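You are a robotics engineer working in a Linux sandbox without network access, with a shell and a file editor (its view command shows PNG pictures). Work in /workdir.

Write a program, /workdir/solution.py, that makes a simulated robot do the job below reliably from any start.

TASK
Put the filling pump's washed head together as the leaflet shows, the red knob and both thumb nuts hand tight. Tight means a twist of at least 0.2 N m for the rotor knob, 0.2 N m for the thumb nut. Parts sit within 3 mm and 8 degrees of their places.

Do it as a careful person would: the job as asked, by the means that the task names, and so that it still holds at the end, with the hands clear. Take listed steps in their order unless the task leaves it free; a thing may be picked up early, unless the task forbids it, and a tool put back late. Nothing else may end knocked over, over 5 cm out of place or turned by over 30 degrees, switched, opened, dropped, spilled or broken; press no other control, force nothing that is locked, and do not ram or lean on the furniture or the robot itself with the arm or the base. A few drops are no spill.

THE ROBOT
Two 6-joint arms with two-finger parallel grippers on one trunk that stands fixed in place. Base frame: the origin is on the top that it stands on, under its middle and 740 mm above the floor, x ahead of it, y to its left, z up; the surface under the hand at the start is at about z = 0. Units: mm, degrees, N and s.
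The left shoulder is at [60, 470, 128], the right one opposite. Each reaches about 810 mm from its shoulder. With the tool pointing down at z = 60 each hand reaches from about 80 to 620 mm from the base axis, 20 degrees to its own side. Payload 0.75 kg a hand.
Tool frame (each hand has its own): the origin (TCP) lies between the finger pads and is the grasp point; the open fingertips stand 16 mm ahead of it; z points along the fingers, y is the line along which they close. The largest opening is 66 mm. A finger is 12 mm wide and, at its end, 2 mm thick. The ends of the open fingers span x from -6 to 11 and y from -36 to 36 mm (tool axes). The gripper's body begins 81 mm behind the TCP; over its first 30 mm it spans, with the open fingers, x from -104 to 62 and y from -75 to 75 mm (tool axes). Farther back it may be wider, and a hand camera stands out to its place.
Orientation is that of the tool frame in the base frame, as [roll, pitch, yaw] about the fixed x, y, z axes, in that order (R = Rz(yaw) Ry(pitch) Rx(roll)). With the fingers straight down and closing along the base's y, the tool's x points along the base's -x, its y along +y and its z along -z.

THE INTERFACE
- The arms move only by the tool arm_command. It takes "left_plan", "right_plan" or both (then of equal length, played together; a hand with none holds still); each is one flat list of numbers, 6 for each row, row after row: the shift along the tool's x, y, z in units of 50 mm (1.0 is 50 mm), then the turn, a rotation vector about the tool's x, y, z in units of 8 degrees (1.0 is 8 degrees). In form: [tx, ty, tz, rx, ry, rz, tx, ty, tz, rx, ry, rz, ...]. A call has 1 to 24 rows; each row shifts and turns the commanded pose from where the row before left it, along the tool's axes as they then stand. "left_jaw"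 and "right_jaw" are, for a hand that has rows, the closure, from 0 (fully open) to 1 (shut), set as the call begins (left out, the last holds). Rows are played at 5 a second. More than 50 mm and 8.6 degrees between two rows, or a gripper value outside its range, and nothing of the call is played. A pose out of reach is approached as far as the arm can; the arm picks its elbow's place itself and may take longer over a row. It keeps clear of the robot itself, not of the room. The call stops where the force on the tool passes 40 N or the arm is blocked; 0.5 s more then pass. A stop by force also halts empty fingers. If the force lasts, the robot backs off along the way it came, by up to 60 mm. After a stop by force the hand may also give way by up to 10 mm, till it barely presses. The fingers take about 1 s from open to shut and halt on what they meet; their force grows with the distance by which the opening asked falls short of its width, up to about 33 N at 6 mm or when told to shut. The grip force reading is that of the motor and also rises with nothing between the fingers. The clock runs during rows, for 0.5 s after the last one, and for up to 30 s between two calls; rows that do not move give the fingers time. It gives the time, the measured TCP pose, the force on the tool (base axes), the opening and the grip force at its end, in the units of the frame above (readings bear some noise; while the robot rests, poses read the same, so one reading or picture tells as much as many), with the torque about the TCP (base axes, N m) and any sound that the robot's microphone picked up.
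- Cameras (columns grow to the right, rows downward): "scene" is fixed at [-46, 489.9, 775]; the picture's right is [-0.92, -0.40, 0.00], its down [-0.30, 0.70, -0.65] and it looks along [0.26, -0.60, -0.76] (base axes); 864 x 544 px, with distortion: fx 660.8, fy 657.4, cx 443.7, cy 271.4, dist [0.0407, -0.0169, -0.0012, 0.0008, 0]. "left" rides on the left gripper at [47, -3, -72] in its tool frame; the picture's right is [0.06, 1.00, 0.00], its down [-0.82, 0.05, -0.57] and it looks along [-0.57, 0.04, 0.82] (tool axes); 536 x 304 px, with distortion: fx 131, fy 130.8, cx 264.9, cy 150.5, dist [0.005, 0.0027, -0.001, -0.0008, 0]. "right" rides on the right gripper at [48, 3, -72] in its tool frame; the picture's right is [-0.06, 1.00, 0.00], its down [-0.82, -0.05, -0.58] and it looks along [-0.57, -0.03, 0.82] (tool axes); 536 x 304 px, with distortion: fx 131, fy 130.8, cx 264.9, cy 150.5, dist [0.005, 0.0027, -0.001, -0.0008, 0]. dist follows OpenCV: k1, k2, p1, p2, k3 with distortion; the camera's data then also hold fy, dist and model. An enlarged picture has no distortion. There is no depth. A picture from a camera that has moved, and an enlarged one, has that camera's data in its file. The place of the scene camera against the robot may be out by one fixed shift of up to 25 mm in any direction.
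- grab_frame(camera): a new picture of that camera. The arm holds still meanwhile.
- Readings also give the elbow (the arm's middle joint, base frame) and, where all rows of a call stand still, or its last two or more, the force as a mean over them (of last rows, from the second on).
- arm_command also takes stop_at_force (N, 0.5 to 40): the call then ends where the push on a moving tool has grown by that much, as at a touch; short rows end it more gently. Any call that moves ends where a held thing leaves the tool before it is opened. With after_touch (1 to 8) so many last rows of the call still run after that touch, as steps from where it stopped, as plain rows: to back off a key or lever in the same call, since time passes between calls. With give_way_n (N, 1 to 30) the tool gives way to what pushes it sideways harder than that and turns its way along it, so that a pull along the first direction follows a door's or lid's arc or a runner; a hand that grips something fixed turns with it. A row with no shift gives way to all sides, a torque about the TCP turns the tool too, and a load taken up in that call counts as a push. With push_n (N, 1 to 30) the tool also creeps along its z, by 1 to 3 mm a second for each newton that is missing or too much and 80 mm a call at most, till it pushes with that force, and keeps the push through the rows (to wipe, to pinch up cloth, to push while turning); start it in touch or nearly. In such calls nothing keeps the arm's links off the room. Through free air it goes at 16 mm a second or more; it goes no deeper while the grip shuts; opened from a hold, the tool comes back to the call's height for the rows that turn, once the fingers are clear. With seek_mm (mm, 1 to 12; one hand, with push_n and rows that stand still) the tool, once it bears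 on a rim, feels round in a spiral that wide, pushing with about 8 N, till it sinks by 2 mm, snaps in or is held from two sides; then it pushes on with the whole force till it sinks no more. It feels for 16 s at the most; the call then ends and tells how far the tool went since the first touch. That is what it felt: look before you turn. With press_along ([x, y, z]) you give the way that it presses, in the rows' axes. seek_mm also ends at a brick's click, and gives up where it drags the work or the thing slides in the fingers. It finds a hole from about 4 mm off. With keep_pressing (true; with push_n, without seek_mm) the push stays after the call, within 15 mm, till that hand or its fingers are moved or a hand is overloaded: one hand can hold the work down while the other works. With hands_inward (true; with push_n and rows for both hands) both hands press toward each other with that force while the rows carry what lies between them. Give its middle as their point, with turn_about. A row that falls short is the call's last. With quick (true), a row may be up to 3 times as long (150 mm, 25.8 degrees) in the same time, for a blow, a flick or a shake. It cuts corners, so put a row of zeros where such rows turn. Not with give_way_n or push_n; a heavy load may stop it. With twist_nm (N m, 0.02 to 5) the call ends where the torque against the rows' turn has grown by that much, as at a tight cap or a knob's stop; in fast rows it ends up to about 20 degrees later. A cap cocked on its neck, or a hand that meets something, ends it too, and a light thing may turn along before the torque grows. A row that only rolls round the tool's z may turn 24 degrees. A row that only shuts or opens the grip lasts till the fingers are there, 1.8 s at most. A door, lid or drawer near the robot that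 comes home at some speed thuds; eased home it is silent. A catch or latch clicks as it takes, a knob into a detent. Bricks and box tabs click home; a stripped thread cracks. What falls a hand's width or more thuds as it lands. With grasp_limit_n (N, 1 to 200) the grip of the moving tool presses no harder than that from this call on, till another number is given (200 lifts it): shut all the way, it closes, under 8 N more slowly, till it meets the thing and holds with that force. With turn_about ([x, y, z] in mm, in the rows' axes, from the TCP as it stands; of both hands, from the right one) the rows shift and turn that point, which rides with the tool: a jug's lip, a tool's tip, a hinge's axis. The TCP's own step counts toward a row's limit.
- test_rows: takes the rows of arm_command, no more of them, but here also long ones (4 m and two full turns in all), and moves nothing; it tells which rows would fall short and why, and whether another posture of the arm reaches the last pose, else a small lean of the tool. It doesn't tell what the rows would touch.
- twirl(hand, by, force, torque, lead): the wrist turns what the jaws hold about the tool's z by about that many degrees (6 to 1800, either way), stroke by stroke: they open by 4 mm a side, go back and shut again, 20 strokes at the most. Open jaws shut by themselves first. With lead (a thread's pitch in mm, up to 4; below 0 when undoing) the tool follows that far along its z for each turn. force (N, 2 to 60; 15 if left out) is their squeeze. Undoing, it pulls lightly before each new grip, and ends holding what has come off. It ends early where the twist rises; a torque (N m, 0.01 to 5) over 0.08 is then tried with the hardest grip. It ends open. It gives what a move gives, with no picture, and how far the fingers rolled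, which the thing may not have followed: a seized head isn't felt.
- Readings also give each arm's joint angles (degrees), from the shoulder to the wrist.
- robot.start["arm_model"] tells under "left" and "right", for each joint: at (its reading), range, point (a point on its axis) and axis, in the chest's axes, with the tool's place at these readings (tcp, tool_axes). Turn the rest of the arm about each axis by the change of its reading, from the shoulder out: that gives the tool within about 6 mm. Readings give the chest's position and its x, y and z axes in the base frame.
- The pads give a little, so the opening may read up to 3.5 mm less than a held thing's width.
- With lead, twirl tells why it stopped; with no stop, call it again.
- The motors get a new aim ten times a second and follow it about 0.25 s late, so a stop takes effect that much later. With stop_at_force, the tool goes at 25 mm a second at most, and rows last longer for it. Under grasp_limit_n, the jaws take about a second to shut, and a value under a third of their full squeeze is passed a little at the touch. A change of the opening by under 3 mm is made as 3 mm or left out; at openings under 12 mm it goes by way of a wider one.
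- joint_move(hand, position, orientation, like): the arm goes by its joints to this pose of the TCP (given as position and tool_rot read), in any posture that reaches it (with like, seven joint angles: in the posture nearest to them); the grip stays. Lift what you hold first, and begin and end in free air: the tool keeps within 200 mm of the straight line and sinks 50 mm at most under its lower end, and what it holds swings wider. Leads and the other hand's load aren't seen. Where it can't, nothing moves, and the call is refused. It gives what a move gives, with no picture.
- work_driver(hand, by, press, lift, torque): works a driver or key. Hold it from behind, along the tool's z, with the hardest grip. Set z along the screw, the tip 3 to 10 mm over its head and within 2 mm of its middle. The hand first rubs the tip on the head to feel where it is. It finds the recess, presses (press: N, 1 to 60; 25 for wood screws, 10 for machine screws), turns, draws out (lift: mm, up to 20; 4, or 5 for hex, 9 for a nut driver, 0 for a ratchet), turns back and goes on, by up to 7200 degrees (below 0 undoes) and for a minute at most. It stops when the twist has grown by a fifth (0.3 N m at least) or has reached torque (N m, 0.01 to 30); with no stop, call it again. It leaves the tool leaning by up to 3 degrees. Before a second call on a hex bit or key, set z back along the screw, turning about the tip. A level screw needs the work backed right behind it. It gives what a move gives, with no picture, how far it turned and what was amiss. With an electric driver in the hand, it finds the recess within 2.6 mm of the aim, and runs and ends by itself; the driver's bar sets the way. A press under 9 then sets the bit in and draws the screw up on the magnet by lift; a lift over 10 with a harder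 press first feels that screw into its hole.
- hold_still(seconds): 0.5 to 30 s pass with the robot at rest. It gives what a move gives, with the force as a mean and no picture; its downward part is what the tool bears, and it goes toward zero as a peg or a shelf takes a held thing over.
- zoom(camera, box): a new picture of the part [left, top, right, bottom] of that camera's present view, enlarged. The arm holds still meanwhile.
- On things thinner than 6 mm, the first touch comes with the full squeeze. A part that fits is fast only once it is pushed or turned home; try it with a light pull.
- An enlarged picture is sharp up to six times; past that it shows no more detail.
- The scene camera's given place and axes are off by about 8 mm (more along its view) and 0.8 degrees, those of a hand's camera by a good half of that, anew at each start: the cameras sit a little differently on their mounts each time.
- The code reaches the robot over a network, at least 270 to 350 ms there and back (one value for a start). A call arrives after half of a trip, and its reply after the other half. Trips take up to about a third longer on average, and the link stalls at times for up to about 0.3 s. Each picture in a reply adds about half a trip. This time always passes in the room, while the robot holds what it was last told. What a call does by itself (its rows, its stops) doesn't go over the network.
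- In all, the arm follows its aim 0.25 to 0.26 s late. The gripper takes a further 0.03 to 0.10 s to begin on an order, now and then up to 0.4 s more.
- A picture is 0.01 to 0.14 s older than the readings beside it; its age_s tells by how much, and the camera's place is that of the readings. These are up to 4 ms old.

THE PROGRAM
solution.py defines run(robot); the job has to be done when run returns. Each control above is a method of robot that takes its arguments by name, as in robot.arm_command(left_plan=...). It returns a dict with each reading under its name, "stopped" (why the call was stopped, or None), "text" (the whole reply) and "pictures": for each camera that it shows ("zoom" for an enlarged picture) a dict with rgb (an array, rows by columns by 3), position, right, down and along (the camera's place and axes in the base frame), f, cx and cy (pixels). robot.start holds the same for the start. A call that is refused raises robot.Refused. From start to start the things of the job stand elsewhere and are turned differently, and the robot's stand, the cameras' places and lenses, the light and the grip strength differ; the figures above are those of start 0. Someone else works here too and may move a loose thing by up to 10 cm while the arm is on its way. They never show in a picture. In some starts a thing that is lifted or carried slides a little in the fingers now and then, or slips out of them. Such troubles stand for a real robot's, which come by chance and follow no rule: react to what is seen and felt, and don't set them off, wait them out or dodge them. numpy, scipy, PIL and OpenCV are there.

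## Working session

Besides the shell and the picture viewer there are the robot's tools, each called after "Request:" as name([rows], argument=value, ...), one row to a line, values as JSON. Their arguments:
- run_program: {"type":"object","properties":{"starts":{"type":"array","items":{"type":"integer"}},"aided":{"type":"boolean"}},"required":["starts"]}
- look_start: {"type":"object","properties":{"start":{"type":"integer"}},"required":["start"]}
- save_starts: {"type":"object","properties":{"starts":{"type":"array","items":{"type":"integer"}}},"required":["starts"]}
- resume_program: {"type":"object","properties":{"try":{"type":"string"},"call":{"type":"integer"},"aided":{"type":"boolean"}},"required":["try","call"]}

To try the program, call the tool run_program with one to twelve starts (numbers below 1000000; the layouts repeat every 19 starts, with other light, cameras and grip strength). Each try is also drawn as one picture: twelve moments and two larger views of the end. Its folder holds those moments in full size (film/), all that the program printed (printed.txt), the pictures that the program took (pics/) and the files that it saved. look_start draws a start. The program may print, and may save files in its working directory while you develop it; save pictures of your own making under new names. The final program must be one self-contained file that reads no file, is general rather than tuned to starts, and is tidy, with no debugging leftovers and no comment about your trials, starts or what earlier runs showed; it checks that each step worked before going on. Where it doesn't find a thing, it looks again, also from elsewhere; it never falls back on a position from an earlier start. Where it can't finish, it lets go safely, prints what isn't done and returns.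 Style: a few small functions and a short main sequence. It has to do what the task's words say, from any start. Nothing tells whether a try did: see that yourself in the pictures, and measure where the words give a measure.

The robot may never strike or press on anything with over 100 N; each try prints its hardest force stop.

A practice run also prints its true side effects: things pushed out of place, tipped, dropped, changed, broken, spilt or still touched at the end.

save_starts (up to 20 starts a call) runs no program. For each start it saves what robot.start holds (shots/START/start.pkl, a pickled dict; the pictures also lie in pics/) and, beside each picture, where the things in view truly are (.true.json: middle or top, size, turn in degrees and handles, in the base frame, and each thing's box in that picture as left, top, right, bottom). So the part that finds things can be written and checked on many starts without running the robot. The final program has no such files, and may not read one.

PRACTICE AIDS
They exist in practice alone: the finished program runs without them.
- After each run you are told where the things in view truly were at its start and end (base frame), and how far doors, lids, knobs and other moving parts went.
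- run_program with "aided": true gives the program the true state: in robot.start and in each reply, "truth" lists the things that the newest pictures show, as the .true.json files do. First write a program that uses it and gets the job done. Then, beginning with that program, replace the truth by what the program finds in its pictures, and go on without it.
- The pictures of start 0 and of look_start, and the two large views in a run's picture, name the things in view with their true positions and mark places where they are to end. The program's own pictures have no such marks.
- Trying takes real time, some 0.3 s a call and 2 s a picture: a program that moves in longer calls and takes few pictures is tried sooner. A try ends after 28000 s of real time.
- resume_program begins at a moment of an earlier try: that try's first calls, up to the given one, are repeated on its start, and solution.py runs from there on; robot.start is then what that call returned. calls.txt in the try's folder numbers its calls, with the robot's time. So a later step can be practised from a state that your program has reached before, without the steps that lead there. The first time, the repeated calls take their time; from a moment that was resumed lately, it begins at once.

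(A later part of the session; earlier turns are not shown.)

```bash
cd /workdir; ls dev; wc -l dev/p*.py; cat dev/build.sh; cat dev/p1_geo.py dev/p2_arm.py
```

```text
bak21
bak25
bak26
bak27
bak28
build.sh
dims.py
e1.py
e10.py
e11.py
e2.py
e3.py
e4.py
e5.py
e6.py
e7.py
e8.py
e9.py
e_drop.py
errs.py
errs2.py
fing.py
fitmodel.py
fitmodel2.py
geo.py
grips.py
hand.py
hook.py
insp.py
insp2.py
key.sh
kin.py
leaf.py
lib0.py
main.py
mont.py
off.py
p1_geo.py
p2_arm.py
p3_parts.py
p4_find.py
p5_search.py
p6_plan.py
p7_cell.py
p8_work.py
pumpfit.py
rotyaw.py
slips.py
sub.py
sum.sh
t1.py
t10.py
t2.py
t3.py
t4.py
t5.py
t6.py
t7.py
t8.py
t9.py
t9b.py
t9c.py
twists.py
  348 dev/p1_geo.py
  206 dev/p2_arm.py
   93 dev/p3_parts.py
   81 dev/p4_find.py
   55 dev/p5_search.py
  111 dev/p6_plan.py
  130 dev/p7_cell.py
  337 dev/p8_work.py
   27 dev/pumpfit.py
 1388 total
#!/bin/bash
# build.sh [experiment files]: solution.py = parts + hook + experiment ; build.sh final: parts only
cd /workdir/dev
cat p[0-9]_*.py > main.py
if [ "$1" = final ]; then cp main.py ../solution.py; else cat main.py hook.py "$@" > ../solution.py; fi
python3 -c "import ast;ast.parse(open('/workdir/solution.py').read())" && python3 -c "import main"
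"""Puts the filling pump's head together: rotor, four rollers, disc, knob, track, cover, two thumb nuts.

Things are found by fitting the edges of simple solid models to enlarged pictures. Each arm is first
calibrated on its own fingers and on the pump. Poses are 4x4 matrices; units are mm and degrees.
"""
from contextlib import suppress
from dataclasses import dataclass, replace
from functools import lru_cache, partial
from itertools import product

import cv2
import numpy as np
from numpy.lib.stride_tricks import sliding_window_view
from scipy.optimize import least_squares
from scipy.spatial.transform import Rotation

inv, norm = np.linalg.inv, np.linalg.norm
UP = np.array([0.0, 0.0, 1.0])


class Trouble(Exception):
    """A step that did not work."""


# ---------------------------------------------------------------- poses

def pose(at=(0, 0, 0), turn=(0, 0, 0)):
    """A pose from a place and a rotation vector."""
    T = np.eye(4)
    T[:3, :3] = cv2.Rodrigues(np.radians(np.array(turn, float)))[0]
    T[:3, 3] = at
    return T


def about(axis, angle):
    return pose(turn=np.eye(3)["xyz".index(axis)] * angle)


def turn_of(T):
    return np.degrees(cv2.Rodrigues(np.ascontiguousarray(T[:3, :3]))[0][:, 0])


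def tilt_of(T):
    return np.degrees(np.arccos(np.clip(T[2, 2], -1, 1)))


def carry(T, points):
    return np.asarray(points, float) @ T[:3, :3].T + T[:3, 3]


def moved(T, shift=(0, 0, 0), turn=(0, 0, 0), pivot=None):
    """T turned about a point (its own origin by default) and shifted, in the outer axes."""
    pivot = T[:3, 3] if pivot is None else np.asarray(pivot)
    return pose(pivot + shift, turn) @ pose(-pivot) @ T


def close(A, B):
    return norm((A - B)[:3, 3]) < 25 and norm(turn_of(inv(A) @ B)) < 25


def swing(a, b):
    """The shortest rotation vector that takes direction a to direction b."""
    axis = np.cross(a, b)
    return np.degrees(np.arctan2(norm(axis), a @ b)) * axis / (norm(axis) + 1e-12)


def wrap(angle, period=360):
    return (angle + period / 2) % period - period / 2


DOWN = about("y", 180)


# ---------------------------------------------------------------- solid models

def box(hx, hy, r=0.01, x=0, y=0, bevel=0):
    return (x, y, hx, hy, r, bevel)


def disc(r, x=0, y=0, bevel=0):
    return (x, y, r, r, r, bevel)


def outside(shape, p):
    """Signed distance of points from a rounded rectangle."""
    x, y, hx, hy, r, _ = shape
    a, b = np.abs(p[..., 0] - x) - hx + r, np.abs(p[..., 1] - y) - hy + r
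    return np.hypot(np.maximum(a, 0), np.maximum(b, 0)) + np.minimum(np.maximum(a, b), 0) - r


def section(loops, p, under_top=9.0):
    """Signed distance of points from an outline with holes, whose top edges may be bevelled."""
    d = outside(loops[0], p) + np.maximum(loops[0][5] - under_top, 0)
    for hole in loops[1:]:
        d = np.maximum(d, np.maximum(hole[5] - under_top, 0) - outside(hole, p))
    return d


def rim(shape, step):
    """Points round a rounded rectangle, and the outward normals there."""
    x, y, hx, hy, r, _ = shape
    a = (np.arange(4)[:, None] + np.linspace(0, 1, 17)).ravel() * np.pi / 2
    n = np.c_[np.cos(a), np.sin(a)]
    p = np.repeat([[1, 1], [-1, 1], [-1, -1], [1, -1]], 17, 0) * [hx - r, hy - r] + r * n + [x, y]
    ring = np.c_[p, n][np.arange(69) % 68]
    s = np.r_[0, np.cumsum(norm(np.diff(ring[:, :2], axis=0), axis=1))]
    count = max(16, round(s[-1] / step))
    out = np.stack([np.interp((np.arange(count) + 0.5) * s[-1] / count, s, c) for c in ring.T], 1)
    return out[:, :2], out[:, 2:]


class Model:
    """A thing made of upright prisms, each given as (bottom, top, outline, holes...)."""

    def __init__(self, solids, step=1.5):
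        self.solids, self.walls, rims = solids, [], []
        for z0, z1, *loops in solids:
            for k, shape in enumerate(loops):
                p, n = rim(shape, step)
                keep = np.abs(section(loops, p)) < 0.1
                p, n, bevel = p[keep], n[keep], shape[5]
                for z, out in [(z0, 0), (z1 - bevel, 0)] + [(z1, bevel if k else -bevel)] * (bevel > 0):
                    rims.append(np.c_[p + out * n, np.full(len(p), z), -n[:, 1], n[:, 0], np.zeros(len(p))])
            if z1 - z0 > 3:
                heights = np.linspace(z0 + 0.7, z1 - 0.7 - loops[0][5], int((z1 - z0) / step) + 1)
                self.walls.append((loops[0], heights))
        self.rims = np.vstack(rims)
        self.points = self.rims[:, :3]
        self.middle = (self.points.min(0) + self.points.max(0)) / 2
        self.radius = norm(self.points - self.middle, axis=1).max()

    def distance(self, p):
        """Roughly how far points lie outside the thing."""
        return np.min([np.maximum(section(loops, p), np.maximum(z0 - p[..., 2], p[..., 2] - z1))
                       for z0, z1, *loops in self.solids], 0)

    def edges(self, eye):
        """Points and directions of the rims, and of the walls' outlines as seen from eye."""
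        out = [self.rims]
        for (x, y, hx, hy, r, _), z in self.walls:
            corners = np.array([[1, 1], [-1, 1], [-1, -1], [1, -1]]) * [hx - r, hy - r] + [x, y]
            if r > 0.9:
                d = eye[:2] - corners
                toward = np.arctan2(d[:, 1], d[:, 0])
                off = wrap(toward - toward[0], 2 * np.pi)
                ends = [off.argmin(), off.argmax()]
                a = toward[ends] + np.arccos(np.minimum(r / (norm(d[ends], axis=1) + 1e-9), 1)) * [1, -1]
                corners = corners[ends] + r * np.c_[np.cos(a), np.sin(a)]
            line = np.zeros((len(corners), len(z), 6))
            line[..., :2], line[..., 2], line[..., 5] = corners[:, None], z, 1
            out.append(line.reshape(-1, 6))
        return np.vstack(out)

    def hides(self, points, eye):
        """Which of the points the thing hides from eye (all in its own frame)."""
        hidden = np.zeros(len(points), bool)
        ray = eye - points
        ray = ray / norm(ray, axis=1)[:, None] + 1e-9
        for z0, z1, *loops in self.solids:
            x, y, hx, hy = loops[0][:4]
            a, b = ([x - hx, y - hy, z0] - points) / ray, ([x + hx, y + hy, z1] - points) / ray
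            enter, leave = np.maximum(np.minimum(a, b).max(1), 0.3), np.maximum(a, b).min(1)
            i = np.flatnonzero((leave > enter + 0.05) & ~hidden)
            if len(i):
                t = enter[i, None] + (leave - enter)[i, None] * np.linspace(0.02, 0.98, 9)
                p = points[i, None] + t[..., None] * ray[i, None]
                hidden[i] = (section(loops, p, z1 - p[..., 2]) < -0.12).any(1)
        return hidden


class Group:
    """Several models, each at its own pose, that are fitted as one."""

    def __init__(self, members):
        self.members = members
        self.points = np.vstack([carry(X, model.points) for model, X in members])
        self.middle = (self.points.min(0) + self.points.max(0)) / 2

    def edges(self, eye):
        parts = [(model.edges(carry(inv(X), eye)), X) for model, X in self.members]
        return np.vstack([np.c_[carry(X, e[:, :3]), e[:, 3:] @ X[:3, :3].T] for e, X in parts])

    def hides(self, points, eye):
        return np.any([model.hides(carry(inv(X), points), carry(inv(X), eye)) for model, X in self.members], 0)


class Fingers:
    """The outline of both fingers as the hand's camera sees it, in the tool's frame."""
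    OUTLINE = np.array([[18, 125, -35], [18, 25.2, -35], [15.2, 18.25, -20], [8.5, 1.6, 16], [8.5, 0, 16],
                        [-1.4, 0, 16], [-14.6, 3.6, -20], [-33, 8.6, -70], [-33, 125, -70]])
    middle = np.array([0, 0, 16])

    def __init__(self, gap):
        self.outlines = [(self.OUTLINE + [0, gap / 2, 0]) * [1, side, 1] for side in (1, -1)]

    def edges(self, eye):
        t = np.linspace(0.05, 0.95, 20)[:, None]
        return np.vstack([np.c_[a + t * (b - a), np.tile((b - a) / norm(b - a), (len(t), 1))]
                          for line in self.outlines for a, b in line[[[2, 3], [4, 5], [5, 6]]]])

    def hides(self, points, eye):
        return np.zeros(len(points), bool)


# ---------------------------------------------------------------- fitting models to pictures

FAINT = 0.012  # the change of log brightness per pixel at which an edge begins to count


def sample(image, pixels, mode=cv2.INTER_LINEAR):
    return cv2.remap(image, pixels.astype(np.float32), None, mode)


def camera_of(picture):
    T = pose(picture["position"])
    T[:3, :3] = Rotation.from_matrix(np.array([picture[k] for k in ("right", "down", "along")]).T).as_matrix()
    return T


class View:
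    """An enlarged picture, with the pose of its camera."""

    def __init__(self, picture, camera):
        self.rgb, self.camera, self.maps = picture["rgb"], camera, {}
        self.f, self.centre = picture["f"], np.array([picture["cx"], picture["cy"]])
        self.tone = cv2.GaussianBlur(np.log(self.rgb.astype(np.float32) + 30), (0, 0), 0.8)
        self.free = np.zeros(self.rgb.shape[:2], np.uint8)
        self.free[3:-3, 3:-3] = 1

    def pixel(self, points):
        p = (points - self.camera[:3, 3]) @ self.camera[:3, :3]
        return self.f * p[..., :2] / np.maximum(p[..., 2:], 1) + self.centre

    def scale(self, point):
        """Pixels to the millimetre at that point."""
        return self.f / max((point - self.camera[:3, 3]) @ self.camera[:3, 2], 1)

    def shift(self, point, pixels):
        """The step that moves a point by so many pixels: a level one, unless the camera sees it from the side."""
        old = point - self.camera[:3, 3]
        new = old + self.camera[:3, :2] @ pixels / self.scale(point)
        return new * (old[2] / new[2] if new[2] < -0.3 * norm(new) else 1) - old

    def shows(self, points):
        return sample(self.free, self.pixel(points).reshape(1, -1, 2), cv2.INTER_NEAREST)[0] > 0

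    def blank(self, outline):
        corners = [np.int32(self.pixel(outline))]
        cv2.polylines(cv2.fillPoly(self.free, corners, 0), corners, True, 0, 9)

    def in_sight(self, points, blockers):
        """The numbers of the points that nothing hides."""
        i = np.flatnonzero(self.shows(points))
        for model, X in blockers:
            i = i[~model.hides(carry(inv(X), points[i]), carry(inv(X), self.camera[:3, 3]))]
        return i

    def contour(self, model, X, blockers=()):
        """The edge points of a thing at X that should be in sight, with their pixels and normals."""
        edges = model.edges(carry(inv(X), self.camera[:3, 3]))
        P = carry(X, edges[:, :3])
        i = self.in_sight(P, [(model, X), *blockers])
        cells = self.pixel(P[i]) // max(self.scale(carry(X, model.middle)), 2)
        i = i[np.unique(cells @ [1, 9999], return_index=True)[1]]
        uv = self.pixel(P[i])
        along = self.pixel(P[i] + edges[i, 3:] @ X[:3, :3].T * 0.1) - uv
        return edges[i, :3], uv, along[:, ::-1] * [1, -1] / (norm(along, axis=1)[:, None] + 1e-9)

    def peaks(self, uv, n, reach):
        """Offset and weight of each edge met within reach pixels across each contour point."""
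        line = uv[:, None] + np.arange(-reach - 2, reach + 3)[:, None] * n[:, None]
        tone = sum(sample(self.tone, line + k * n[:, None, ::-1] * [1, -1]) for k in (-1.5, 0, 1.5)) / 3
        slope = norm(tone[:, 2:] - tone[:, :-2], axis=2) / 2 * sample(self.free, line[:, 1:-1], cv2.INTER_NEAREST)
        a, b, c = slope[:, :-2], slope[:, 1:-1], slope[:, 2:]
        at = np.arange(-reach, reach + 1) + np.clip((c - a) / (2 * (2 * b - a - c) + 1e-9), -0.5, 0.5)
        return at, ((b >= a) & (b > c)) * b ** 2 / (b ** 2 + (2 * FAINT) ** 2)

    def edge_maps(self, shrink):
        """The picture's edges sorted into 12 directions, at a smaller scale and spread out a little."""
        if shrink not in self.maps:
            small = cv2.resize(self.tone, None, fx=1 / shrink, fy=1 / shrink, interpolation=cv2.INTER_AREA)
            gx, gy = (cv2.Scharr(small, cv2.CV_32F, *d) / 32 for d in ((1, 0), (0, 1)))
            xx, yy, xy = (gx * gx).sum(2), (gy * gy).sum(2), (gx * gy).sum(2)
            angle, power = np.arctan2(2 * xy, xx - yy), xx + yy
            power = power / (power + 0.5 * cv2.blur(power, (7, 7)) + FAINT ** 2)
            power *= cv2.resize(self.free, power.shape[::-1], interpolation=cv2.INTER_NEAREST)
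            maps = np.stack([power * np.exp(5 * (np.cos(angle - k * np.pi / 6) - 1)) for k in range(12)])
            self.maps[shrink] = np.float32([cv2.GaussianBlur(m, (0, 0), 0.8) for m in maps - maps.mean(0)])
        return self.maps[shrink]


def refine(view, model, X, blockers, slack, reach):
    """Fit a thing's edges to the picture, within about slack (shift, height, tilt, yaw) of X.

    Gives its pose and the share of its edges that agree with the picture."""
    prior, total = 1 / np.repeat(slack, [2, 1, 2, 1]) ** 2, np.zeros(6)
    for width in reach:
        P, uv, n = view.contour(model, X, blockers)
        if len(P) < 15:
            return X, 0.0
        at, weight = view.peaks(uv, n, width + 1)
        middle = carry(X, model.middle)
        J = np.stack([((view.pixel(carry(moved(X, d[:3], d[3:], middle), P)) - uv) * n).sum(1) / 0.05
                      for d in np.eye(6) * 0.05], 1)
        step, rows = np.zeros(6), np.arange(len(P))
        for sigma in np.geomspace(width * 0.6, max(width * 0.2, 0.7), 5):
            w = weight * np.exp(-0.5 * ((at - (J @ step)[:, None]) / sigma) ** 2)
            best = w.argmax(1)
            w = w[rows, best]
            A = J.T * w / (4 * sigma ** 2)
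            step = np.linalg.solve(A @ J + np.diag(prior), A @ at[rows, best] - prior * total)
        X, total = moved(X, step[:3], step[3:], middle), total + step
    return X, w.sum() / (len(w) + 5)


def match(view, model, guesses, reach, grain=0.7, blockers=(), slack=(8, 8, 8, 8), keep=4, places=1):
    """Slide each guess over the picture by up to reach mm and refine the likeliest, which are to be spread over
    so many places. Gives the fits, best first."""
    scale = np.median([view.scale(carry(X, model.middle)) for X in guesses])
    shrink = int(np.clip(round(scale * grain), 1, 12))
    r = min(int(reach * scale / shrink) + 1, 60)
    padded = np.pad(view.edge_maps(shrink), ((0, 0), (r, r + 1), (r, r + 1)))
    windows, found = sliding_window_view(padded, (2 * r + 1, 2 * r + 1), (1, 2)), []
    for X in guesses:
        _, uv, n = view.contour(model, X, blockers)
        if len(uv) < 15:
            continue
        u, v = ((uv + 0.5) / shrink).astype(int).T
        k = np.round(np.arctan2(n[:, 1], n[:, 0]) * 12 / np.pi).astype(int) % 12
        score, middle = windows[k, v, u].sum(0) / (len(k) + 20), carry(X, model.middle)
        for _ in range(places + 1):
            _, top, _, at = cv2.minMaxLoc(score)
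            cv2.circle(score, at, 4 * places, -1, -1)
            found.append((top, X, middle, (np.array(at) - r) * shrink))
    fits, tried = [], []
    for _, X, middle, slide in sorted(found, key=lambda f: -f[0]):
        shift = view.shift(middle, slide)
        if len(tried) < keep and sum(norm(middle + shift - place) < 15 for place in tried) < keep / places:
            tried.append(middle + shift)
            fits.append(refine(view, model, moved(X, shift), blockers, slack, (3 * shrink + 2, 2 * shrink + 1, 4, 3)))
    return sorted(fits, key=lambda f: -f[1]) or [(guesses[0], 0.0)]


def spread(X, shifts=(0,), heights=(0,), yaws=(0,), pivot=None):
    """Guesses round the pose X."""
    return [moved(X, (x, y, z), UP * yaw, pivot) for x, y, z, yaw in product(shifts, shifts, heights, yaws)]


# ---------------------------------------------------------------- the arms

UPPER_ARM, FOREARM, HAND = 305.9, 300.0, 199.7
JOINT_RANGE = np.array([[-170, -88, 14, -150, 18, -168], [170, 80, 164, 150, 123, 168]])
LAG = np.array([0.12, 0.65, 0.4, 0.2, 0.22, 0.15])  # how far a joint's command has to lead before it follows
TRAVEL_HEIGHT = 200


def forward(shoulder, q):
    """The tool's pose at these angles of waist, shoulder, elbow, forearm roll, wrist pitch and wrist roll."""
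    T = pose(shoulder, UP * q[0]) @ about("y", q[1]) @ pose(UP * UPPER_ARM, (0, q[2], 0))
    return T @ pose(UP * FOREARM, UP * q[3]) @ about("y", q[4]) @ about("z", q[5]) @ pose(UP * HAND)


def joints(shoulder, T, least_bend=0):
    """The joint angles for a pose of the tool; where it is out of reach, the elbow keeps the least bend."""
    x, y, z = T[:3, 3] - HAND * T[:3, 2] - shoulder
    cosine = (x * x + y * y + z * z - UPPER_ARM ** 2 - FOREARM ** 2) / (2 * UPPER_ARM * FOREARM)
    elbow = np.arccos(min(cosine, np.cos(np.radians(least_bend))))
    lift = np.arctan2(np.hypot(x, y), z) - np.arctan2(FOREARM * np.sin(elbow), UPPER_ARM + FOREARM * np.cos(elbow))
    q = np.degrees([np.arctan2(y, x), lift, elbow])
    W = (about("z", q[0]) @ about("y", q[1] + q[2])).T @ T
    return np.r_[q, np.degrees([np.arctan2(W[1, 2], W[0, 2]), np.arccos(W[2, 2]), np.arctan2(W[2, 1], -W[2, 0])])]


def lifted(T):
    return moved(T, UP * max(TRAVEL_HEIGHT - T[2, 3], 0))


class Arm:
    """One arm with its hand and camera. Its poses are true ones: the joints' zero errors are taken out."""

    def __init__(self, robot, side):
        self.robot, self.side, self.sign = robot, side, 1 if side == "left" else -1
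        self.shoulder = np.array([60, 470 * self.sign, 128])
        self.note(robot.start)
        self.zero_error, self.aim, self.lag = np.zeros(6), self.reading, np.array([-LAG, LAG])
        self.lens = robot.start["pictures"][side]
        given = inv(self.tool) @ camera_of(self.lens)
        self.given_mount = moved(given, np.array([47.5, -2.7 * self.sign, -71]) - given[:3, 3])
        self.camera_bias = self.lens["position"] - (self.tool @ self.given_mount)[:3, 3]
        self.mount = self.given_mount

    def note(self, reply):
        T = pose(reply[self.side + "_position"])
        T[:3, :3] = Rotation.from_euler("xyz", reply[self.side + "_tool_rot"], degrees=True).as_matrix()
        self.reading, self.gap = joints(self.shoulder, T), reply[self.side + "_finger_gap"]
        self.reply = reply

    @property
    def tool(self):
        return forward(self.shoulder, self.reading + self.zero_error)

    @property
    def twist(self):
        """The torque with which the wrist turns what it holds clockwise."""
        return -forward(self.shoulder, self.reading)[:3, 2] @ self.reply[self.side + "_torque"]

    @property
    def bears(self):
        """Whether the hand presses down on something."""
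        return self.reply[self.side + "_contact_force"][2] > 12

    def command(self, rows, gap=None, **options):
        if gap is not None:
            options[self.side + "_jaw"] = float(np.clip(1 - gap / 66, 0, 1))
        for i in range(0, len(rows), 24):
            self.note(self.robot.arm_command(**{self.side + "_plan": np.ravel(rows[i:i + 24]).tolist()}, **options))
            why = self.reply["stopped"] or "out of reach" in self.reply["text"] and f"the {self.side} arm fell short"
            if why:
                self.relax()
                if np.any(rows):
                    raise Trouble(why)

    def relax(self):
        """Command the pose that holds the hand where it is, so that the commanded pose is known again."""
        self.aim = self.reading + self.lag.mean(0) - self.sag(self.reading)
        T = forward(self.shoulder, self.aim)
        angles = Rotation.from_matrix(T[:3, :3]).as_euler("xyz", degrees=True)
        with suppress(self.robot.Refused):
            self.note(self.robot.joint_move(hand=self.side, position=T[:3, 3].tolist(), orientation=angles.tolist(),
                                            like=self.reply[self.side + "_joint angles"]))

    def sag(self, q):
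        """How far the arm's weight takes the joints past their command."""
        reach = UPPER_ARM * np.sin(np.radians(q[1])) + FOREARM * np.sin(np.radians(q[1] + q[2]))
        return np.array([0, (reach - 200) / 320, 0.5, 0, 0, 0])

    def rows(self, aims):
        """The rows that lead from the first of these joint angles through the others."""
        path = [forward(self.shoulder, q) for q in aims]
        return np.array([np.r_[S[:3, 3] / 50, turn_of(S) / 8] for S in inv(path[:-1]) @ path[1:]])

    def goal(self, T, on_the_way=False):
        """The joints' readings at a pose."""
        return np.clip(joints(self.shoulder, T, JOINT_RANGE[0, 2] + 10 * on_the_way), *JOINT_RANGE) - self.zero_error

    def passes(self, *poses):
        """Whether the arm could go through these poses without meeting the robot's body."""
        way = np.array([self.aim] + [self.goal(T, T is not poses[-1]) for T in poses])
        s = np.r_[0, np.cumsum(norm(np.diff(way, axis=0) * [3, 3, 3, 1, 1, 1], axis=1) + 1)]
        at = np.union1d(s, np.linspace(0, s[-1], 25 - len(poses)))
        rows = self.rows(np.transpose([np.interp(at, s, angles) for angles in way.T]))
        return "body" not in self.robot.test_rows(**{self.side + "_plan": rows.ravel().tolist()})["text"]

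    def route(self, *poses):
        """A way up and across from which the arm can go down through these poses, or None."""
        ends = [lifted(self.tool), lifted(poses[0])]
        detour = [moved(T, (230, 230 * self.sign, TRAVEL_HEIGHT + HAND) - carry(T, -HAND * UP)) for T in ends]
        return next((way for way in (ends, [ends[0], *detour, ends[1]]) if self.passes(*way, *poses)), None)

    def reaches(self, T):
        """Whether the robot's body leaves room for the hand at, round and over a pose."""
        wrist = carry(T, -HAND * UP)
        if min(norm((wrist - stand)[:2]) for stand in (self.shoulder, UP)) > 230:
            return True
        return all(self.route(T, *spread(T, (-7, 7), heights)) for heights in ((-6,), (20, 45)))

    def move(self, *poses, step=45, gap=None):
        """Go through these poses by the joints, step mm to a row, with each joint led by its lag."""
        q, rows = self.reading, []
        for T in poses:
            goal = self.goal(T, T is not poses[-1])
            way = np.clip((goal - q) / 0.12, -1, 1)
            lead = self.lag.mean(0) + way * np.diff(self.lag, axis=0)[0] / 2
            length = norm((T - forward(self.shoulder, q + self.zero_error))[:3, 3])
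            for count in range(int(length / (step + 8)) + 1, 200):
                aims = [a + lead - self.sag(a) for a in np.linspace(q, goal, count + 1)[1:]]
                steps = self.rows([self.aim, *aims])
                if norm(steps[:, :3], axis=1).max() < 0.98 and norm(steps[:, 3:], axis=1).max() < 1.05:
                    break
            rows += list(steps)
            q, self.aim = goal, aims[-1]
        self.command(rows, gap)
        if step < 10:
            learnt = self.lag + np.array([1 - way, 1 + way]) * np.clip(goal - self.reading, -LAG, LAG) / 4
            self.lag = np.clip(learnt, [-2 * LAG, -0.3 * LAG], [0.3 * LAG, 2 * LAG])

    def settle(self, T, across, along, tries):
        """Go to a pose close by, and again until the hand has really got there."""
        for _ in range(tries):
            miss = (self.tool - T)[:3, 3]
            if norm(miss[:2]) < across and abs(miss[2]) < along and norm(turn_of(inv(T) @ self.tool)) < 0.8:
                break
            self.move(T, step=6)

    def travel(self, T, gap=None):
        """Go up, across and down to a pose, the last stretch slowly."""
        if not close(self.tool, T):
            way = self.route(T) or [lifted(self.tool), lifted(T)]
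            self.move(*way, moved(T, UP * np.clip(TRAVEL_HEIGHT - T[2, 3], 0, 12)), gap=gap)
            if T[2, 3] >= TRAVEL_HEIGHT:
                return
        self.move(T, step=6, gap=gap)

    def rise(self, by):
        self.move(moved(self.tool, UP * 12), moved(self.tool, UP * by), step=10)

    def park(self):
        spot = pose((300, 400 * self.sign, TRAVEL_HEIGHT)) @ DOWN
        if not close(self.tool, spot):
            self.travel(spot)

    def grip(self, gap, force=200):
        self.command(np.zeros((2, 6)), gap, grasp_limit_n=force)

    def roll(self, to, step=22, **options):
        """Turn the wrist alone to that angle. Tells whether it got there without being stopped."""
        angle = to - self.aim[5]
        count, self.aim = int(abs(angle) / step) + 1, np.r_[self.aim[:5], to]
        with suppress(Trouble):
            self.command([[0, 0, 0, 0, 0, angle / count / 8]] * count, **options)
            return True
        return False

    def look(self, points, margin=10):
        """An enlarged picture that takes in these points, with the fingers blanked out."""
        p = carry(inv(self.tool @ self.mount), points)
        depth = np.maximum(p[:, 2:], 20)
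        uv = self.lens["f"] * p[:, :2] / depth + [self.lens["cx"], self.lens["cy"]]
        size, pad = np.array(self.lens["rgb"].shape[1::-1]), self.lens["f"] * margin / depth
        low, high = np.clip([(uv - pad).min(0), (uv + pad).max(0)], 0, size)
        half = size / 2 * np.clip(((high - low) / size).max(), 1 / 6, 0.6)
        centre = np.clip((low + high) / 2, half, size - half)
        corners = np.r_[centre - half, centre + half].round().astype(int).tolist()
        picture = self.robot.zoom(camera=self.side, box=corners)["pictures"]["zoom"]
        self.reading = joints(self.shoulder, moved(camera_of(picture), -self.camera_bias) @ inv(self.given_mount))
        view = View(picture, self.tool @ self.mount)
        if self.mount is not self.given_mount:
            for outline in Fingers(self.gap).outlines:
                view.blank(carry(self.tool, outline))
        return view

    def find_fingers(self):
        """Find where the camera really sits on the hand."""
        for yaw in (30, -30, 60):
            view = self.look(carry(self.tool, [[5, 45, 16], [5, -45, 16], [-14, 0, -20]]), 12)
            guesses = spread(self.tool, (-12, -4, 4, 12), range(-18, 19, 3))
            X, score = match(view, Fingers(self.gap), guesses, 6, 1.0, slack=(20, 20, 0.3, 0.3), keep=10)[0]
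            if score > 0.75:
                self.mount = inv(X) @ view.camera
                return
            self.move(pose((220, 260 * self.sign, 260), UP * yaw) @ DOWN)
        raise Trouble(f"the {self.side} camera doesn't show the fingers")
```

```bash
cd /workdir; cat dev/p3_parts.py dev/p4_find.py dev/p5_search.py
```

```text
# ---------------------------------------------------------------- the things

@dataclass(eq=False)
class Kind:
    name: str
    model: Model
    tint: tuple         # logs of red and of blue over green, and of its least brightness over the picture's
    rests: list         # the turns in which it may lie about
    width: float        # between the fingers
    hold: tuple         # the point of it that is gripped
    depth: float        # how far the fingertips reach past that point
    grips: tuple        # the turns of the hand about it in which it can be gripped
    fits: tuple         # the turns in which it fits
    entry: float        # height of its underside where it meets its guides
    seat: float         # and where it is home
    screwed: bool = False
    broad: bool = False  # in the hand, it hides the studs


@dataclass(eq=False)
class Thing:
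    kind: Kind
    pose: np.ndarray
    score: float = 1.0

    @property
    def solid(self):
        return self.kind.model, self.pose

    @property
    def middle(self):
        return carry(self.pose, self.kind.model.middle)

    @property
    def points(self):
        return carry(self.pose, self.kind.model.points)

    @property
    def bottom(self):
        return self.points[:, 2].min()

    def overlaps(self, other):
        return norm(self.middle - other.middle) < 0.65 * max(self.kind.model.radius, other.kind.model.radius) + 6


def rests(yaws, tilts=(0,)):
    return [about("z", yaw) @ about("x", tilt) for tilt in tilts for yaw in yaws]


PINS = [(18.5, 0), (0, 18.5), (-18.5, 0), (0, -18.5)]
STUDS = [(50, 6), (-50, 6)]
DECK = 62.5  # height of the pump's top; the pump's frame lies under its shaft, with y to its back
ANY, QUARTERS = tuple(range(0, 360, 15)), (0, 90, 180, 270)
FRONT, BEHIND = 90, 270  # grips on a tab, by the side that the camera is on; from behind it sees little of the pump
TEAL, RED, ORANGE = (-0.72, 0, -2), (0.75, -0.08, -2), (0.2, -0.33, -1)
WHITE, STEEL, BLACK = (0.04, -0.07, 0), (0.02, -0.04, -0.5), (0, 0, -3)

BODY = Model([(0, DECK - 1, box(84, 79, 5))], 6)
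POSTS = Model([(DECK, 64.1, disc(13.6)), (64.1, 97.3, box(5.7, 5.7)), (97.3, 115.4, disc(3.95, bevel=1))]
              + [(DECK, 124, disc(4, x, y, 1)) for x, y in STUDS])
PUMP = Group([(BODY, pose()), (Model(POSTS.solids, 3), pose())])
BOARD = Model([(0, 6, box(105, 95, 8))] + [(6, 16, disc(3, -60, y)) for y in (-67.5, -22.5, 22.5, 67.5)], 5)
PAGE = Model([(0, 304, box(0.5, 210))], 6)  # the leaflet's front, which leans back by 30 degrees
LEAFLET = Model([(-20, 310, box(50, 222, x=38))], 60)

ROTOR = Kind(
    "rotor", Model([(0, 11.5, disc(27), box(6.5, 6.5))] + [(11.5, 39, disc(3, x, y, 1.2)) for x, y in PINS]),
    TEAL, rests(ANY[:6]), 54, (0, 0, 6), 3, ANY, QUARTERS, 115.4, 64.1)
ROLLER = Kind(
    "roller", Model([(0, 19.8, disc(8.5), disc(3.4, bevel=1))], 1),
    WHITE, rests([0]) + rests(ANY[:12], [90]), 17, (0, 0, 10), 4, ANY, ANY, 103.1, 75.6)
DISC = Kind(
    "disc", Model([(0, 8.9, disc(27), disc(4.4), *[disc(3.4, x, y) for x, y in PINS])]),
    TEAL, rests(ANY[:6]), 54, (0, 0, 5), 3, ANY, QUARTERS, 115.4, 97.3)
KNOB = Kind(
    "knob", Model([(0, 4.1, disc(7.8), disc(4.3)), (4.1, 20, disc(13), disc(4.3))], 1),
    RED, rests([0], [0, 180]) + rests(ANY, [90]), 26, (0, 0, 11), 5, ANY, ANY, 115.4, 106.2, screwed=True)
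TRACK = Kind(
    "track", Model([(0, 45.5, box(62, 28, 6, y=18), disc(30.5), *[disc(4.6, x, y) for x, y in STUDS]),
                    (12, 44.6, box(10.5, 10.9, 1, y=56.8))], 2),
    BLACK, rests(range(0, 360, 8)), 21, (0, 61.5, 33), 7, (FRONT, BEHIND), (0,), 124, DECK, broad=True)
COVER = Kind(
    "cover", Model([(0, 4.5, box(62, 41, 8.3, y=5), disc(16.5), *[disc(4.7, x, y) for x, y in STUDS]),
                    (4.5, 24, box(17.5, 6.6, 1.5, y=33))], 2),
    ORANGE, rests(range(0, 360, 8)), 35, (0, 33, 14), 5, (FRONT, BEHIND), (0,), 124, 108, broad=True)
NUT = Kind(
    "thumb nut", Model([(0, 4.1, disc(9), disc(4.3)), (4.1, 14, disc(13), disc(4.3))], 1),
    STEEL, rests([0], [0, 180]) + rests(ANY[::3], [22, 44]) + rests(ANY[::2], [90]),
    26, (0, 0, 9), 5.5, ANY, ANY, 124, 112.5, screwed=True)
SEQUENCE = [ROTOR, ROLLER, ROLLER, ROLLER, ROLLER, DISC, KNOB, TRACK, COVER, NUT, NUT]
KINDS = [TRACK, COVER, DISC, ROTOR, KNOB, NUT, ROLLER]  # the easiest to tell come first


# ---------------------------------------------------------------- finding the pump

def overview(robot):
    height, width = robot.start["pictures"]["scene"]["rgb"].shape[:2]
    picture = robot.zoom(camera="scene", box=[0, 0, width, height])["pictures"]["zoom"]
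    return View(picture, camera_of(picture))


def locate_leaflet(view):
    """The leaflet, if it is seen. The hands must keep off it, and its drawings look like parts."""
    guesses = [pose((x, y, 0), UP * yaw) @ about("y", 30)
               for x, y, yaw in product(range(360, 600, 60), range(-160, 161, 80), range(-12, 13, 3))]
    X, score = match(view, PAGE, guesses, 45, grain=3.0, slack=(15, 6, 1, 3), keep=8)[0]
    return [(LEAFLET, X)] * bool(score > 0.5)


def locate_pump(view):
    """Likely poses of the pump."""
    guesses = [pose((x, y, 0), UP * yaw) for x, y, yaw in product((160, 260, 360), (-100, 0, 100), range(0, 360, 6))]
    return match(view, PUMP, guesses, 60, grain=2.5, slack=(15, 15, 1.5, 1.5), keep=8)


def heading(arm, point):
    x, y, _ = point - arm.shoulder
    return np.degrees(np.arctan2(y, x))


def viewpoint(arm, point, back, lean=0, side=0, roll=0):
    """A pose of the hand that looks at a point from back mm away, leaning toward the arm's own shoulder."""
    facing = pose(point, UP * (heading(arm, point) + side))
    return facing @ about("y", -lean) @ about("z", roll - side) @ DOWN @ pose(-UP * back)


def solve_zero_errors(arms, sightings, pump):
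    """Set the arms' zero errors so that all sightings agree on one level pump. Gives the pump's pose."""
    def placed(x):
        return pose((x[0], x[1], 0), UP * x[2])

    def misfit(x):
        errors = dict(zip(arms, x[3:].reshape(-1, 6)))
        misses = [inv(placed(x)) @ forward(arm.shoulder, q + errors[arm]) @ seen for arm, q, seen in sightings]
        weighted = [np.r_[(carry(M, UP * 95) - UP * 95) / 0.4, turn_of(M) / 0.2] for M in misses]
        return np.r_[np.ravel(weighted), x[3:] / 2]

    start = np.r_[pump[:2, 3], np.degrees(np.arctan2(pump[1, 0], pump[0, 0])), *[arm.zero_error for arm in arms]]
    x = least_squares(misfit, start, loss="soft_l1").x
    for arm, error in zip(arms, x[3:].reshape(-1, 6)):
        arm.zero_error = error
    return placed(x)


def sight_pump(arm, pump, rough):
    """The pump's pose as the hand's camera sees it, or None."""
    view = arm.look(carry(pump, POSTS.points), 35 if rough else 15)
    if rough:
        guesses = spread(pump, (-30, -10, 10, 30), (-10, 10), (-4, 4, 176, 184), carry(pump, (0, 3, 0)))
    else:
        guesses = spread(pump, (-7, 7), (-6, 0, 6), (-2, 2))
    X, score = match(view, POSTS, guesses, 12, grain=1.5, slack=(15, 15, 8, 8), keep=10)[0]
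    return X if score > 0.55 else None


def calibrate(arms, pump):
    """Look at the pump from several sides with each arm. Gives its pose."""
    sightings = []
    for arm in arms:
        count = 0
        for stance in [(110, 25, 0, 0), (90, 28, 45, 80), (220, 45, 0, 0), (90, 28, -45, -80), (130, 35, 20, -40)]:
            arm.travel(viewpoint(arm, carry(pump, UP * 90), *stance))
            seen = sight_pump(arm, pump, rough=count == 0)
            if seen is not None:
                sightings.append((arm, arm.reading, inv(arm.tool) @ seen))
                pump, count = solve_zero_errors(arms, sightings, seen), count + 1
            if count == 4:
                break
        arm.park()
        if count < 2:
            raise Trouble("the pump wasn't found")
    return pump


# ---------------------------------------------------------------- finding the parts

def tinted(view, kind):
    """Which pixels have the colour of that kind of part."""
    green = view.tone[..., 1]
    hue = view.tone[..., [0, 2]] - green[..., None]
    return (norm(hue - kind.tint[:2], axis=2) < 0.22) & (green > np.median(green) + kind.tint[2])


def share_tinted(view, mask, thing):
    """How much of a thing's picture has its colour."""
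    patch = np.zeros(mask.shape, np.uint8)
    cv2.fillConvexPoly(patch, cv2.convexHull(np.int32(view.pixel(thing.points))), 1)
    return mask[patch > 0].sum() / (patch.sum() + 1)


def search(view, kind, spots, reach, blockers):
    """The parts of a kind that rest within reach mm of these spots."""
    model, mask, found = kind.model, tinted(view, kind), []
    turns = [moved(T, -np.r_[carry(T, model.middle)[:2], carry(T, model.points)[:, 2].min()]) for T in kind.rests]
    for spot in spots:
        (u, v), r = view.pixel(spot).astype(int), int(view.scale(spot) * (reach + model.radius))
        if not view.shows(spot)[0] or mask[max(v - r, 0):v + r, max(u - r, 0):u + r].sum() < 100:
            continue
        for X, score in match(view, model, [moved(T, spot) for T in turns], reach, 0.9, (), (5, 5, 15, 15), 12, 3):
            thing = Thing(kind, X, score)
            shown = len(view.in_sight(thing.points, blockers)) / len(model.points)
            if abs(thing.bottom - spot[2]) < 12 and shown > 0.65 and share_tinted(view, mask, thing) > 0.3:
                found.append(Thing(kind, X, score * (0.8 + 0.2 * shown)))
    return found


def inspect(arm, thing, blockers, reach):
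    """A close look at a part that should be within reach mm of its known pose. Gives the part as it is seen."""
    view = arm.look(thing.points, reach)
    leans = [(0, 0, 0), swing(thing.pose[:3, 2], UP)] + [18 * T[:3, 0] for T in rests(QUARTERS)]
    guesses = [moved(thing.pose, UP * z, lean, thing.middle) for z in (-4, 0, 4) for lean in leans]
    if thing.kind is ROLLER and tilt_of(thing.pose) > 60:  # it is about as long as it is wide
        guesses += [moved(thing.pose, turn=UP * yaw, pivot=thing.middle) for yaw in ANY[1:12]]
    if thing.kind.screwed and tilt_of(thing.pose) > 60:
        guesses += [X @ moved(pose(), turn=(180, 0, 0), pivot=thing.kind.hold) for X in guesses]
    return Thing(thing.kind, *match(view, thing.kind.model, guesses, reach, 0.6, blockers, (5, 5, 12, 12), keep=8)[0])


def sift(found, known, wanted, least):
    """The known things, and the best of the new finds that don't stand in them or in one another."""
    things = list(known)
    for kind in KINDS:
        finds = sorted((t for t in found if t.kind is kind and t.score > least), key=lambda t: -t.score)
        for thing in finds:
            if sum(t.kind is kind for t in things) < wanted.count(kind) and not any(map(thing.overlaps, things)):
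                things.append(thing)
    return things
```

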